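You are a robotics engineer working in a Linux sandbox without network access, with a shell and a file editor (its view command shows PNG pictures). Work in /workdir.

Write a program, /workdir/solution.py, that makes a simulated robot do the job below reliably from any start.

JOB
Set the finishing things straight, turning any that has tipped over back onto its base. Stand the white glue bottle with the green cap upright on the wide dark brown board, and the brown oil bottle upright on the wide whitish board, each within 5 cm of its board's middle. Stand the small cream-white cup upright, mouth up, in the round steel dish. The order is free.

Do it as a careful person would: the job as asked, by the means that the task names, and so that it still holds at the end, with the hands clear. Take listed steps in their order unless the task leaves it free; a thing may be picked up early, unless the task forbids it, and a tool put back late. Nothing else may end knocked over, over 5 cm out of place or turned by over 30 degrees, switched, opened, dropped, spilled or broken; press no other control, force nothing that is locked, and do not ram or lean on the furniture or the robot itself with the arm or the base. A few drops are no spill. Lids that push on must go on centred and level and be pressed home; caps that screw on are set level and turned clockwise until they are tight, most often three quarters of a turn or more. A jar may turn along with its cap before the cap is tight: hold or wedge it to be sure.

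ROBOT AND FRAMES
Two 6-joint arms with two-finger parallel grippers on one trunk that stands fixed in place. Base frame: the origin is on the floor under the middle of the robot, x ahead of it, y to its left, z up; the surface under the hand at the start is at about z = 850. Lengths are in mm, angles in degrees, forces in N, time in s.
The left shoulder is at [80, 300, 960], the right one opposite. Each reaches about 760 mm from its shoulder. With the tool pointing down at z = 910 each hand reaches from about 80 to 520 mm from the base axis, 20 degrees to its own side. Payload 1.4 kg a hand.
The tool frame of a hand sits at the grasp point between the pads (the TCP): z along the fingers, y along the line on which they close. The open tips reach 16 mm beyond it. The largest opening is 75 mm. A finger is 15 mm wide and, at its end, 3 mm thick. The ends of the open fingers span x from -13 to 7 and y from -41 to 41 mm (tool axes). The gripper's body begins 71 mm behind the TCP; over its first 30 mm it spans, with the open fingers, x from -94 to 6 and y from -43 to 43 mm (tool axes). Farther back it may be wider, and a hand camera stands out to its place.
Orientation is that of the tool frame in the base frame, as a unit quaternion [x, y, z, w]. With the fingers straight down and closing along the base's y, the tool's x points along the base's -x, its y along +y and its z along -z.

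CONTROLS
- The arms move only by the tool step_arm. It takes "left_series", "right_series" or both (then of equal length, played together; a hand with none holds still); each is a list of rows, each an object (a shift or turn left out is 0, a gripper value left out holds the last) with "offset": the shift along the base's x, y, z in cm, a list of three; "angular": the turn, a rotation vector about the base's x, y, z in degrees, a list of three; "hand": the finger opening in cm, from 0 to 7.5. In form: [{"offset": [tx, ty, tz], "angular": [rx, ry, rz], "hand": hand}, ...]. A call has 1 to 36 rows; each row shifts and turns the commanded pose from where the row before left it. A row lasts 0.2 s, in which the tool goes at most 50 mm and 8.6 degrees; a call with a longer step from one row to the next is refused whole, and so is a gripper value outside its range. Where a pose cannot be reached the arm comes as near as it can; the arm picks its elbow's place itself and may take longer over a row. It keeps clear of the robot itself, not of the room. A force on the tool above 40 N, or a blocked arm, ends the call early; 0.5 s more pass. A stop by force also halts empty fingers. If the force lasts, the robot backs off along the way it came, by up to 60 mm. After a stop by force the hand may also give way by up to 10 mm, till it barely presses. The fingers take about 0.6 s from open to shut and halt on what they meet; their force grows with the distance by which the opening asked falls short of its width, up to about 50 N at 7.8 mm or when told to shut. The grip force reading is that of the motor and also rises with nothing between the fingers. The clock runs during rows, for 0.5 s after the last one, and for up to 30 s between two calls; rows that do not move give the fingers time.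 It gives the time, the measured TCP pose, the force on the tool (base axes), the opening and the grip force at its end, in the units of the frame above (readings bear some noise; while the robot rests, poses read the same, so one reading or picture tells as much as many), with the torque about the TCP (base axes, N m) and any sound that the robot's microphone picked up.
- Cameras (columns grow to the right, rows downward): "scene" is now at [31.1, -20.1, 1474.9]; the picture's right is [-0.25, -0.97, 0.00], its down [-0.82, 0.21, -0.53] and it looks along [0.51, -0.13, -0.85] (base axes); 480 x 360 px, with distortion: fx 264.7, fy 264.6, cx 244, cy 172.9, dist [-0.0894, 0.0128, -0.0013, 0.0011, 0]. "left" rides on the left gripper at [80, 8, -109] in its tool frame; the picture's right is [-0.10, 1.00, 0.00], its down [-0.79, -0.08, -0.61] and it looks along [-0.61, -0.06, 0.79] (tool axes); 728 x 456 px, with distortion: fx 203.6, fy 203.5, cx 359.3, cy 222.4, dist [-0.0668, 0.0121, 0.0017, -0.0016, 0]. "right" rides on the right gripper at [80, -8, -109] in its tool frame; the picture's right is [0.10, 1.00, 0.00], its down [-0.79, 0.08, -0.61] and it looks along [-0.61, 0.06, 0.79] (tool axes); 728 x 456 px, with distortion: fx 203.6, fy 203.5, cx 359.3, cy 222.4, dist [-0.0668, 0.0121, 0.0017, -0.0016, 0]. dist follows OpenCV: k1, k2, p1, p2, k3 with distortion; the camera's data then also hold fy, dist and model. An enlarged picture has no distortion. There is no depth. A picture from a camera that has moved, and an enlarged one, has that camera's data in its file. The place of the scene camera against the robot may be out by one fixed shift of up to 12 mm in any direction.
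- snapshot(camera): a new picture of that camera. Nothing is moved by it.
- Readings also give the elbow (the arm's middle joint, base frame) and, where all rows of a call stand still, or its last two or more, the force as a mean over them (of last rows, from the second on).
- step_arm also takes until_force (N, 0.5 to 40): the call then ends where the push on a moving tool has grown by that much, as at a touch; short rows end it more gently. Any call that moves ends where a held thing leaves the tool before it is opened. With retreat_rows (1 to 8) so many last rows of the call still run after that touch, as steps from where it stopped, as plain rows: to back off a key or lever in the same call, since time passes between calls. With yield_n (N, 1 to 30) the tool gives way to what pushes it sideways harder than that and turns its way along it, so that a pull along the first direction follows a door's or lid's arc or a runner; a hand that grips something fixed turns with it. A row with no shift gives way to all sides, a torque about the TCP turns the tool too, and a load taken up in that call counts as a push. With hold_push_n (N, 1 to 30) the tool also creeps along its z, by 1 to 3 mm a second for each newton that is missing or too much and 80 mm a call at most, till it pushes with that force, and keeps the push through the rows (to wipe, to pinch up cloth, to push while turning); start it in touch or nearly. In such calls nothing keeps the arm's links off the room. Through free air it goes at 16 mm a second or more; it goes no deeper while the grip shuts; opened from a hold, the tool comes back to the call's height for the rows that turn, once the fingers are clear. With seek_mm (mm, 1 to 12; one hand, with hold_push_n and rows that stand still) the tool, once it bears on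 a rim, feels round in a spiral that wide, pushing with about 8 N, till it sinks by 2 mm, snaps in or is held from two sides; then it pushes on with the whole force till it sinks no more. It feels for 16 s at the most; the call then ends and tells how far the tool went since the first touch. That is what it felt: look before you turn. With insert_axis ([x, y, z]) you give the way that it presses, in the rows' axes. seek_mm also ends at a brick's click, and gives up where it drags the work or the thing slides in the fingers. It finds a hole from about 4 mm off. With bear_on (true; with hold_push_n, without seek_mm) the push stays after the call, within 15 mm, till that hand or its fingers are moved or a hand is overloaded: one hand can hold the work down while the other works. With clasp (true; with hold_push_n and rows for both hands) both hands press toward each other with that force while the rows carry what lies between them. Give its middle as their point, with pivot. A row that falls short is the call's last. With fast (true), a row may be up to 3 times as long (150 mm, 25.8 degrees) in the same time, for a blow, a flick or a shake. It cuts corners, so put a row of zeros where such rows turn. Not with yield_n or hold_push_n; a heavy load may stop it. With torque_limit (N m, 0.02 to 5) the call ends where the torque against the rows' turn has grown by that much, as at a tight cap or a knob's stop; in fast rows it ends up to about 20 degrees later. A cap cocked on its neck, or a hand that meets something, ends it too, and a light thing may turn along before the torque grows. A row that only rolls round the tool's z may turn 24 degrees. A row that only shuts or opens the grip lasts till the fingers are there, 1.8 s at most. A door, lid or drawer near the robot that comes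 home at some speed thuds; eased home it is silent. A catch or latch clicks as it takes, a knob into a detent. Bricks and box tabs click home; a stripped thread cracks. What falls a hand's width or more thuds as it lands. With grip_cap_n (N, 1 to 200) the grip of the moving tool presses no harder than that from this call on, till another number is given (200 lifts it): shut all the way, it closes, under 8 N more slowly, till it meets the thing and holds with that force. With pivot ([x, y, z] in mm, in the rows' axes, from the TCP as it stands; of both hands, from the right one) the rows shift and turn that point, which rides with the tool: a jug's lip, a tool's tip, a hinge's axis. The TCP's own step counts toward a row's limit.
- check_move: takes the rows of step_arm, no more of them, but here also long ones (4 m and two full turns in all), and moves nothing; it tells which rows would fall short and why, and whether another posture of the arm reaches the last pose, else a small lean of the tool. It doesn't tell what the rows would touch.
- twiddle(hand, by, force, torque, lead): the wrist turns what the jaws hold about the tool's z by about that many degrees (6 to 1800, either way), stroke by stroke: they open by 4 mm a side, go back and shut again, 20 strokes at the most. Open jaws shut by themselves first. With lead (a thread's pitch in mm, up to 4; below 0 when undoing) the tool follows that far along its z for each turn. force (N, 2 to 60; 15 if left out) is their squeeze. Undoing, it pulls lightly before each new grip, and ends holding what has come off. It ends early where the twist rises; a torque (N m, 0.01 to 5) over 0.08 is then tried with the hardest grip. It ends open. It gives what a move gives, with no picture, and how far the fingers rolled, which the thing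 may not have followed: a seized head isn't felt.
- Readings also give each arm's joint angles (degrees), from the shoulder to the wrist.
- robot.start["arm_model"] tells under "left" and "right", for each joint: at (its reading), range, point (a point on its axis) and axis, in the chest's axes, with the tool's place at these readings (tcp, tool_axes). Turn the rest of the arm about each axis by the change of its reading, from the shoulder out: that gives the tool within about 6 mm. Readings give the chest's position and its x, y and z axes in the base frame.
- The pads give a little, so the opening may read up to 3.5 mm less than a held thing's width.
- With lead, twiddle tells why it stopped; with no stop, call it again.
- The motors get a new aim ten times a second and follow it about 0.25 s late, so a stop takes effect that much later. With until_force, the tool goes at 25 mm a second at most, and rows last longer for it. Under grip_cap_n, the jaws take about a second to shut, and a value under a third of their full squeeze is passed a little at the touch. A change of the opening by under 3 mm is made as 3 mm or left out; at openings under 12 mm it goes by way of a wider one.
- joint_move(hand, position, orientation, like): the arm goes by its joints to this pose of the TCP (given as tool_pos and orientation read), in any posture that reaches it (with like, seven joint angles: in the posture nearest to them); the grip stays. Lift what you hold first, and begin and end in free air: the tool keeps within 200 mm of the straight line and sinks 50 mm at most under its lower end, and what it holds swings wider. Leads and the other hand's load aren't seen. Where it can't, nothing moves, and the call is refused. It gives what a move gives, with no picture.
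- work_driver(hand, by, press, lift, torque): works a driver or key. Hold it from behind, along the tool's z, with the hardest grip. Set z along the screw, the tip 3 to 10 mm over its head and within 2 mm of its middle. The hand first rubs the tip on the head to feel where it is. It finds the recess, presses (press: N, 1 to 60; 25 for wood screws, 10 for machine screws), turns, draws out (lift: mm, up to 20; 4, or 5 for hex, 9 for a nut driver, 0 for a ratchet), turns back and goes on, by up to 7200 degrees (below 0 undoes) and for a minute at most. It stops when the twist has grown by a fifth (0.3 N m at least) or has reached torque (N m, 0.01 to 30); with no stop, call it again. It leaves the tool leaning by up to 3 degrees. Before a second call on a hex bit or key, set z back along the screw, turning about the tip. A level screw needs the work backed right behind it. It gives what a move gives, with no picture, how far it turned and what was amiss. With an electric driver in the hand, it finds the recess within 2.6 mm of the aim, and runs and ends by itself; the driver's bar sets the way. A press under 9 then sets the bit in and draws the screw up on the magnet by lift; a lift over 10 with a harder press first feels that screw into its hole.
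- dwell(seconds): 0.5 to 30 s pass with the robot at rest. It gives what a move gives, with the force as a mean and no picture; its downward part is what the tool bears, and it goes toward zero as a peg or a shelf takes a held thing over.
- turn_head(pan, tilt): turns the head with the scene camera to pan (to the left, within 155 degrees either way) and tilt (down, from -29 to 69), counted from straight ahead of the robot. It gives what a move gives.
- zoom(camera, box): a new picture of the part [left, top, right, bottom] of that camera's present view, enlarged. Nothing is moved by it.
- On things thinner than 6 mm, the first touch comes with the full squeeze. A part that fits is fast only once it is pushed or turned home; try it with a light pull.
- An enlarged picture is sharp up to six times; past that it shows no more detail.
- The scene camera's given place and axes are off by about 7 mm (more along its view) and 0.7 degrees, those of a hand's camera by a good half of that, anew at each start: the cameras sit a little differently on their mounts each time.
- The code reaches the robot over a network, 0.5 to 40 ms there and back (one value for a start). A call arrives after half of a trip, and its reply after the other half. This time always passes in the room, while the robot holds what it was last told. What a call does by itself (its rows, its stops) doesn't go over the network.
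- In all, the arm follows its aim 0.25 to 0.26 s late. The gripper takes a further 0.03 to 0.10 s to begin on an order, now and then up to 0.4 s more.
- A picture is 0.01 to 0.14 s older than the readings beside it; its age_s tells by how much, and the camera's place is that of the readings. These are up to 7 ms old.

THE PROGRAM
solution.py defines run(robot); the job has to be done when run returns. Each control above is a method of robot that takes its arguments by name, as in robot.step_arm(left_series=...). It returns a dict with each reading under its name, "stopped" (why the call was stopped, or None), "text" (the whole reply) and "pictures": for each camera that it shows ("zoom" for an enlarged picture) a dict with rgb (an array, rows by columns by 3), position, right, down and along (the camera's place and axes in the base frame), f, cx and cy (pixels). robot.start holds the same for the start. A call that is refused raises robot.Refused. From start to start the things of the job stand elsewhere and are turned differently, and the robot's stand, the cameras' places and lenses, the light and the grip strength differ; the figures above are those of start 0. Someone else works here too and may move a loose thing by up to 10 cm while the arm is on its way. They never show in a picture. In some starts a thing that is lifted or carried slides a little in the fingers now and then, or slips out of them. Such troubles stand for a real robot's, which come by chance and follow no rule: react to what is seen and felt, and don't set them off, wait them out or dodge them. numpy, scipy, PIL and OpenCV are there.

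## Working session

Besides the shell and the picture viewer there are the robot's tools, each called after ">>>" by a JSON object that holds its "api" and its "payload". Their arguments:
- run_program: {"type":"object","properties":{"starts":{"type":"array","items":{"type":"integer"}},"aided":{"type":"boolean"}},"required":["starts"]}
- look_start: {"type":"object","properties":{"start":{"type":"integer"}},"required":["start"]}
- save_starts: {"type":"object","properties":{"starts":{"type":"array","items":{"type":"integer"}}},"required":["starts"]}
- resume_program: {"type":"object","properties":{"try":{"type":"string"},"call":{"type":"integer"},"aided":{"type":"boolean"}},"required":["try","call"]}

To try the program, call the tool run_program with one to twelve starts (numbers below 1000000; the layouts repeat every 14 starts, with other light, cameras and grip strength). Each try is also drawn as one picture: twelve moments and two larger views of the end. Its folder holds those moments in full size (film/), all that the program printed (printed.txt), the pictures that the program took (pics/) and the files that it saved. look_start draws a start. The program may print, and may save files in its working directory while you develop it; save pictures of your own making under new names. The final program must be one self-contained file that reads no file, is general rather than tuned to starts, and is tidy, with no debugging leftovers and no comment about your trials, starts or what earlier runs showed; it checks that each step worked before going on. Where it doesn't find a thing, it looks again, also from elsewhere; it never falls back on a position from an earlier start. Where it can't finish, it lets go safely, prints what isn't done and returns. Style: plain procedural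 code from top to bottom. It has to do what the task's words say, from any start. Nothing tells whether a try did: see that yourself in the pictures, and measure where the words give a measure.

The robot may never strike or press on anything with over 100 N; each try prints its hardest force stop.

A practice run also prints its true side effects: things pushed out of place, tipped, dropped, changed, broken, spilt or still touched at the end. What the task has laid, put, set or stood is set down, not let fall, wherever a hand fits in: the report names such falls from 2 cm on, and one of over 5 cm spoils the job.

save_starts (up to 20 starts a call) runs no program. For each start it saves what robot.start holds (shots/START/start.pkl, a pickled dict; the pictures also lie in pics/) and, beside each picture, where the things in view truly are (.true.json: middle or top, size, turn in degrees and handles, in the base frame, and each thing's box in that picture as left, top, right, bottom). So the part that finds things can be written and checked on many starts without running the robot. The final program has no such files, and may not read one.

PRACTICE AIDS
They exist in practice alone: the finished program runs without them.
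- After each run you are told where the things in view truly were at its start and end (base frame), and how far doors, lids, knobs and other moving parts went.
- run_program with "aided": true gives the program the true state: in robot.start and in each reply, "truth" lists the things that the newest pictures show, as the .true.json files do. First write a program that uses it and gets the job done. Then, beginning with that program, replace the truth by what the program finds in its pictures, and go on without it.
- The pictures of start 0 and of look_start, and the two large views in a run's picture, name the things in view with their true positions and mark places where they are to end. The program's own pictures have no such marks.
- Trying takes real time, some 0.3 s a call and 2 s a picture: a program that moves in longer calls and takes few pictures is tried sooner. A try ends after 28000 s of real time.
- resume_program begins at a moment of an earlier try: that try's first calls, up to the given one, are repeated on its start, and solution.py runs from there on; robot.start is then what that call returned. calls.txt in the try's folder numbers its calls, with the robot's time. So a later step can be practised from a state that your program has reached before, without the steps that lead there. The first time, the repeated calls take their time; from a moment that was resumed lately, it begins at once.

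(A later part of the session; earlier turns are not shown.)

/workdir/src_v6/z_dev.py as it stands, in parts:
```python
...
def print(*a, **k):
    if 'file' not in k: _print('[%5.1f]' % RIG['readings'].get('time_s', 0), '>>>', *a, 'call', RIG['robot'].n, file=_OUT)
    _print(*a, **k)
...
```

```bash
cd /workdir; cp dev/final_026.py solution.py; d=$(ls -d runs/*_start441418 | tail -1); echo $d; grep -E '>>>|!!|PLAN|placing|sight #.*glue|lowered|END' $d/dev.txt | cut -c1-215 | head -60
```

```text
runs/027_start441418
[ 64.9] PLAN oil bottle left [  5.   0. 100.] lean 18 q [-24.  16. 125. -32.  -1.   1.]   1.7s call 38
[ 96.6]   placing (array([626.2, 212.7, 870. ]), array([ -9.,  27., 104., -22.,  -2.,   0.])) 0.1s
[103.8]   placing (array([626.2, 212.7, 870. ]), array([ -9.,  27., 103., -21.,  -2.,   1.])) 0.1s
[120.9]   lowered to [ 1.7 -1.4  4.9] [-0.1 -0.9 -0. ] 7.2/-4 2.1/-1 5.5/-1 7.7/0 7.1/-0 6.9/-1 3.4/0 3.0/0 5.8/-2 1.2/-0 -0.2/0 0.3/1 0.3/0 relax [-0.1 -0.4 -0.2]
[134.9] PLAN glue bottle right [ 5.  0. 56.] lean 18 q [-11.  30.  95.  57. -20.  78.]   16.4s call 85
[160.3]   sight #23 glue bottle sc 0.75 d [-1.3 -2.6  4.3] rot [ 0.1 -1.  -0.4] world [ 431.9 -317.4  875.6] tilt 89.3 err [ -9.1 -14.4  -3.4] ttilt 90 open 75.1 g 0
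[165.5]   sight #24 glue bottle sc 0.72 d [ 0.  -0.1  0. ] rot [-0.  -0.2  0. ] world [ 431.8 -317.4  875.5] tilt 89.2 err [ -9.2 -14.4  -3.5] ttilt 90 open 75.1 g 0
[167.9]   sight #25 glue bottle sc 0.68 d [ 0.5 -0.3 -0.6] rot [-0.1  0.   0.3] world [ 431.5 -317.   876.2] tilt 89.2 err [ -9.5 -14.   -2.8] ttilt 90 open 75.1 g 0
[180.6]   sight #26 glue bottle sc 0.33 d [ 1.4  0.2 -2.1] rot [ 0.1 -0.2 -0.2] world [ 418.1 -330.   928.1] tilt 88.8 err [ -9.9 -16.   -0.9] ttilt 90 open 57.5 g 54
[180.6]   placing (array([661.5, -52.3, 872. ]), array([ 19.,  49.,  74., -14., -20.,  -9.])) 0.3s
[198.3]   sight #27 glue bottle sc 0.40 d [0.5 0.3 1.8] rot [-0.   2.   0.2] world [ 662.8  -50.7 1010.7] tilt 2.1 err [-6.2 -9.7  5.7] ttilt 1 open 57.5 g 53
[198.3]   placing (array([661.5, -52.3, 872. ]), array([ 19.,  49.,  76., -18., -20.,  -9.])) 0.3s
[215.7]   lowered to [ 2.2 -0.5  3.6] [ 0.4 -1.2 -0. ] 5.5/-1 11.7/-1 -1.1/-0 2.3/-0 9.1/0 5.2/0 5.2/-1 5.0/-1 3.5/-1 2.3/-1 0.4/1 -0.4/0 0.3/-0 relax [-0.  -0.1 -0.2]
[217.4]   sight #29 glue bottle sc 0.53 d [-1. -1.  2.] rot [-0.2  0.1  0.5] world [665.4 -52.1 961.7] tilt 1.1 err [ -6.6 -13.1   5.7] ttilt 0 open 75.1 g 0
[235.5] PLAN cup right [  0.  -40.5  34. ] lean 71 q [ 34.   9. 128. -12.   4.  -3.]   0.3s call 133
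[268.7]   placing (array([ 541.1, -404.9,  864. ]), array([-18.,  41.,  67.,  54.,  -4.,  18.])) 0.0s
[280.7]   placing (array([ 539.1, -406.7,  864. ]), array([-18.,  40.,  68.,  53.,  -4.,  17.])) 0.0s
[297.8]   lowered to [-0.9  0.3  0.8] [ 0.1  0.2 -0.1] 12.0/-1 11.6/0 5.8/-0 8.1/-0 1.1/-0 5.5/-2 2.4/0 -0.4/-1 0.0/-1 2.5/1 5.8/-2 0.1/-1 relax [0.  0.3 0.1]
[311.7] >>> Both bottles and the cup stand upright on their places. call 177
[311.7] END cpu 81 calls 177
```

```bash
cd /workdir; d=runs/026_start441418; ls $d/pics/*_right.png | xargs -n1 basename | tr '\n' ' '; echo; sed -n '100,112p' $d/calls.txt | cut -c1-150; python - <<'E'
import cv2,glob,numpy as np,os
fs=sorted(glob.glob('/workdir/runs/026_start441418/pics/*_right.png'))
fs=[f for f in fs if int(os.path.basename(f)[:3])>60][:24]
T=[]
for f in fs:
    im=cv2.resize(cv2.imread(f)[:,130:600],(235,228),interpolation=cv2.INTER_AREA); cv2.putText(im,os.path.basename(f)[:3],(4,16),0,0.6,(0,0,255),2); T.append(im)
T+=[np.zeros_like(T[0])]*(-len(T)%6)
cv2.imwrite('/workdir/dev/t.png',np.vstack([np.hstack(T[i:i+6]) for i in range(0,len(T),6)]))
E
```

```text
000_right.png 005_right.png 031_right.png 105_right.png 108_right.png 110_right.png 119_right.png 127_right.png 134_right.png 139_right.png 159_right.png 175_right.png 177_right.png 181_right.png 188_right.png 206_right.png 208_right.png 211_right.png 222_right.png 227_right.png 248_right.png 260_right.png 264_right.png 267_right.png 275_right.png 279_right.png 281_right.png 300_right.png 311_right.png 314_right.png 317_right.png 325_right.png 331_right.png 346_right.png 
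100 189.2 s step_arm
101 190.6 s step_arm
102 191.7 s step_arm
103 191.7 s snapshot
104 192.4 s zoom
105 199.9 s step_arm
106 202.5 s step_arm
107 205.6 s step_arm
108 206.9 s step_arm
109 206.9 s snapshot
110 207.7 s zoom
111 212.1 s step_arm
112 213.2 s step_arm
```

View /workdir/dev/t.png

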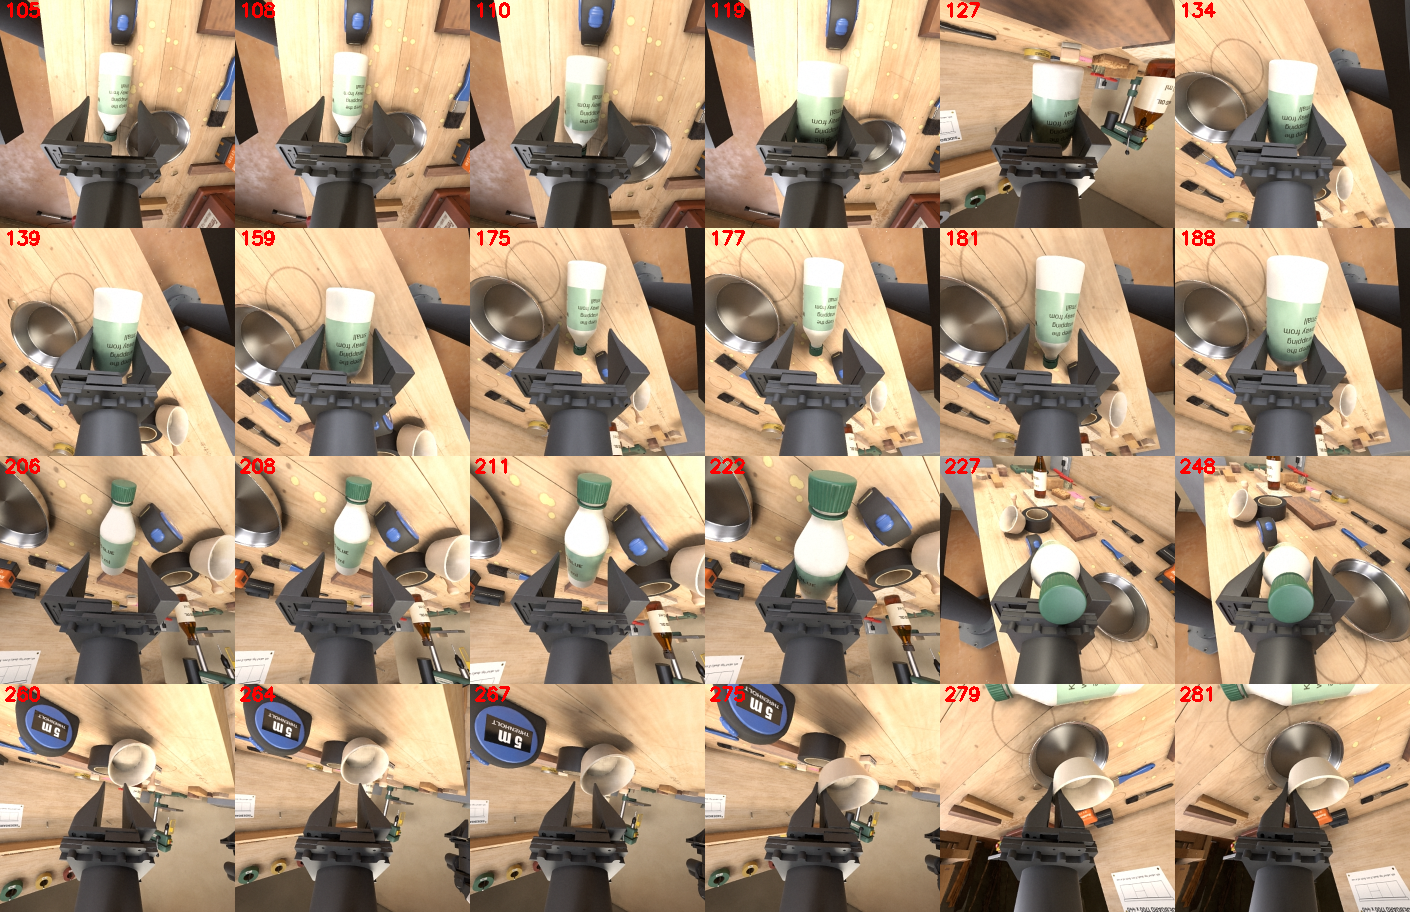

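```bash
cd /workdir; d=runs/026_start441418; ls $d/pics/*.png | xargs -n1 basename | sed -n '12,45p' | tr '\n' ' '; echo; cat $d/pics/127_right.json | tr -d ' \n' | cut -c1-500; python - <<'E'
import cv2,glob,numpy as np,os
fs=sorted(glob.glob('/workdir/runs/026_start441418/pics/1[23]*_zoom.png'))[:3]
T=[]
for f in fs:
    im=cv2.resize(cv2.imread(f),(480,360)); cv2.putText(im,os.path.basename(f)[:3],(4,16),0,0.6,(0,0,255),2); T.append(im)
cv2.imwrite('/workdir/dev/t.png',np.hstack(T))
E
```

```text
018_zoom.png 019_zoom.png 021_zoom.png 022_zoom.png 023_zoom.png 024_zoom.png 026_zoom.png 027_zoom.png 028_zoom.png 031_right.png 037_left.png 044_zoom.png 045_left.png 049_left.png 052_left.png 065_left.png 070_left.png 071_zoom.png 091_left.png 099_zoom.png 100_zoom.png 104_zoom.png 105_right.png 108_right.png 110_right.png 119_right.png 127_right.png 128_zoom.png 134_right.png 135_zoom.png 139_right.png 140_zoom.png 159_right.png 170_zoom.png 
{"position":[573.2,-115.9,939.4],"right":[-0.5578,0.8152,-0.1558],"down":[-0.377,-0.0816,0.9226],"along":[0.7394,0.5734,0.3529],"f":203.6,"cx":359.3,"cy":222.4,"fy":203.5,"dist":[-0.0668,0.0121,0.0017,-0.0016,0],"model":"radial","age_s":0.108}
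```

View /workdir/dev/t.png

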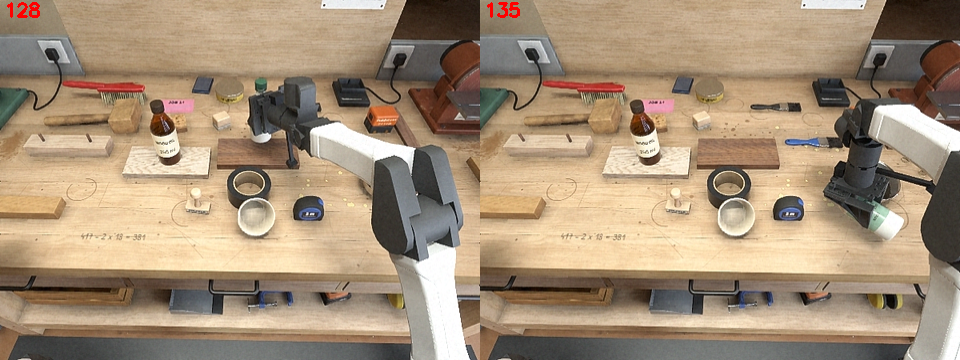

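```bash
cd /workdir; cmp solution.py dev/final_026.py && cat src/[a-y]_*.py | cmp - solution.py && echo "clean tested build in place"; grep -c 'HARNESS' solution.py; python -c "import solution; print(solution.run)"; rm -rf __pycache__
```

```text
clean tested build in place
0
<function run at 0x7f271d597560>
```

>>> {"api": "run_program", "payload": {"starts": [123]}}

```text
start 123: the simulator could not run this start; take another
```

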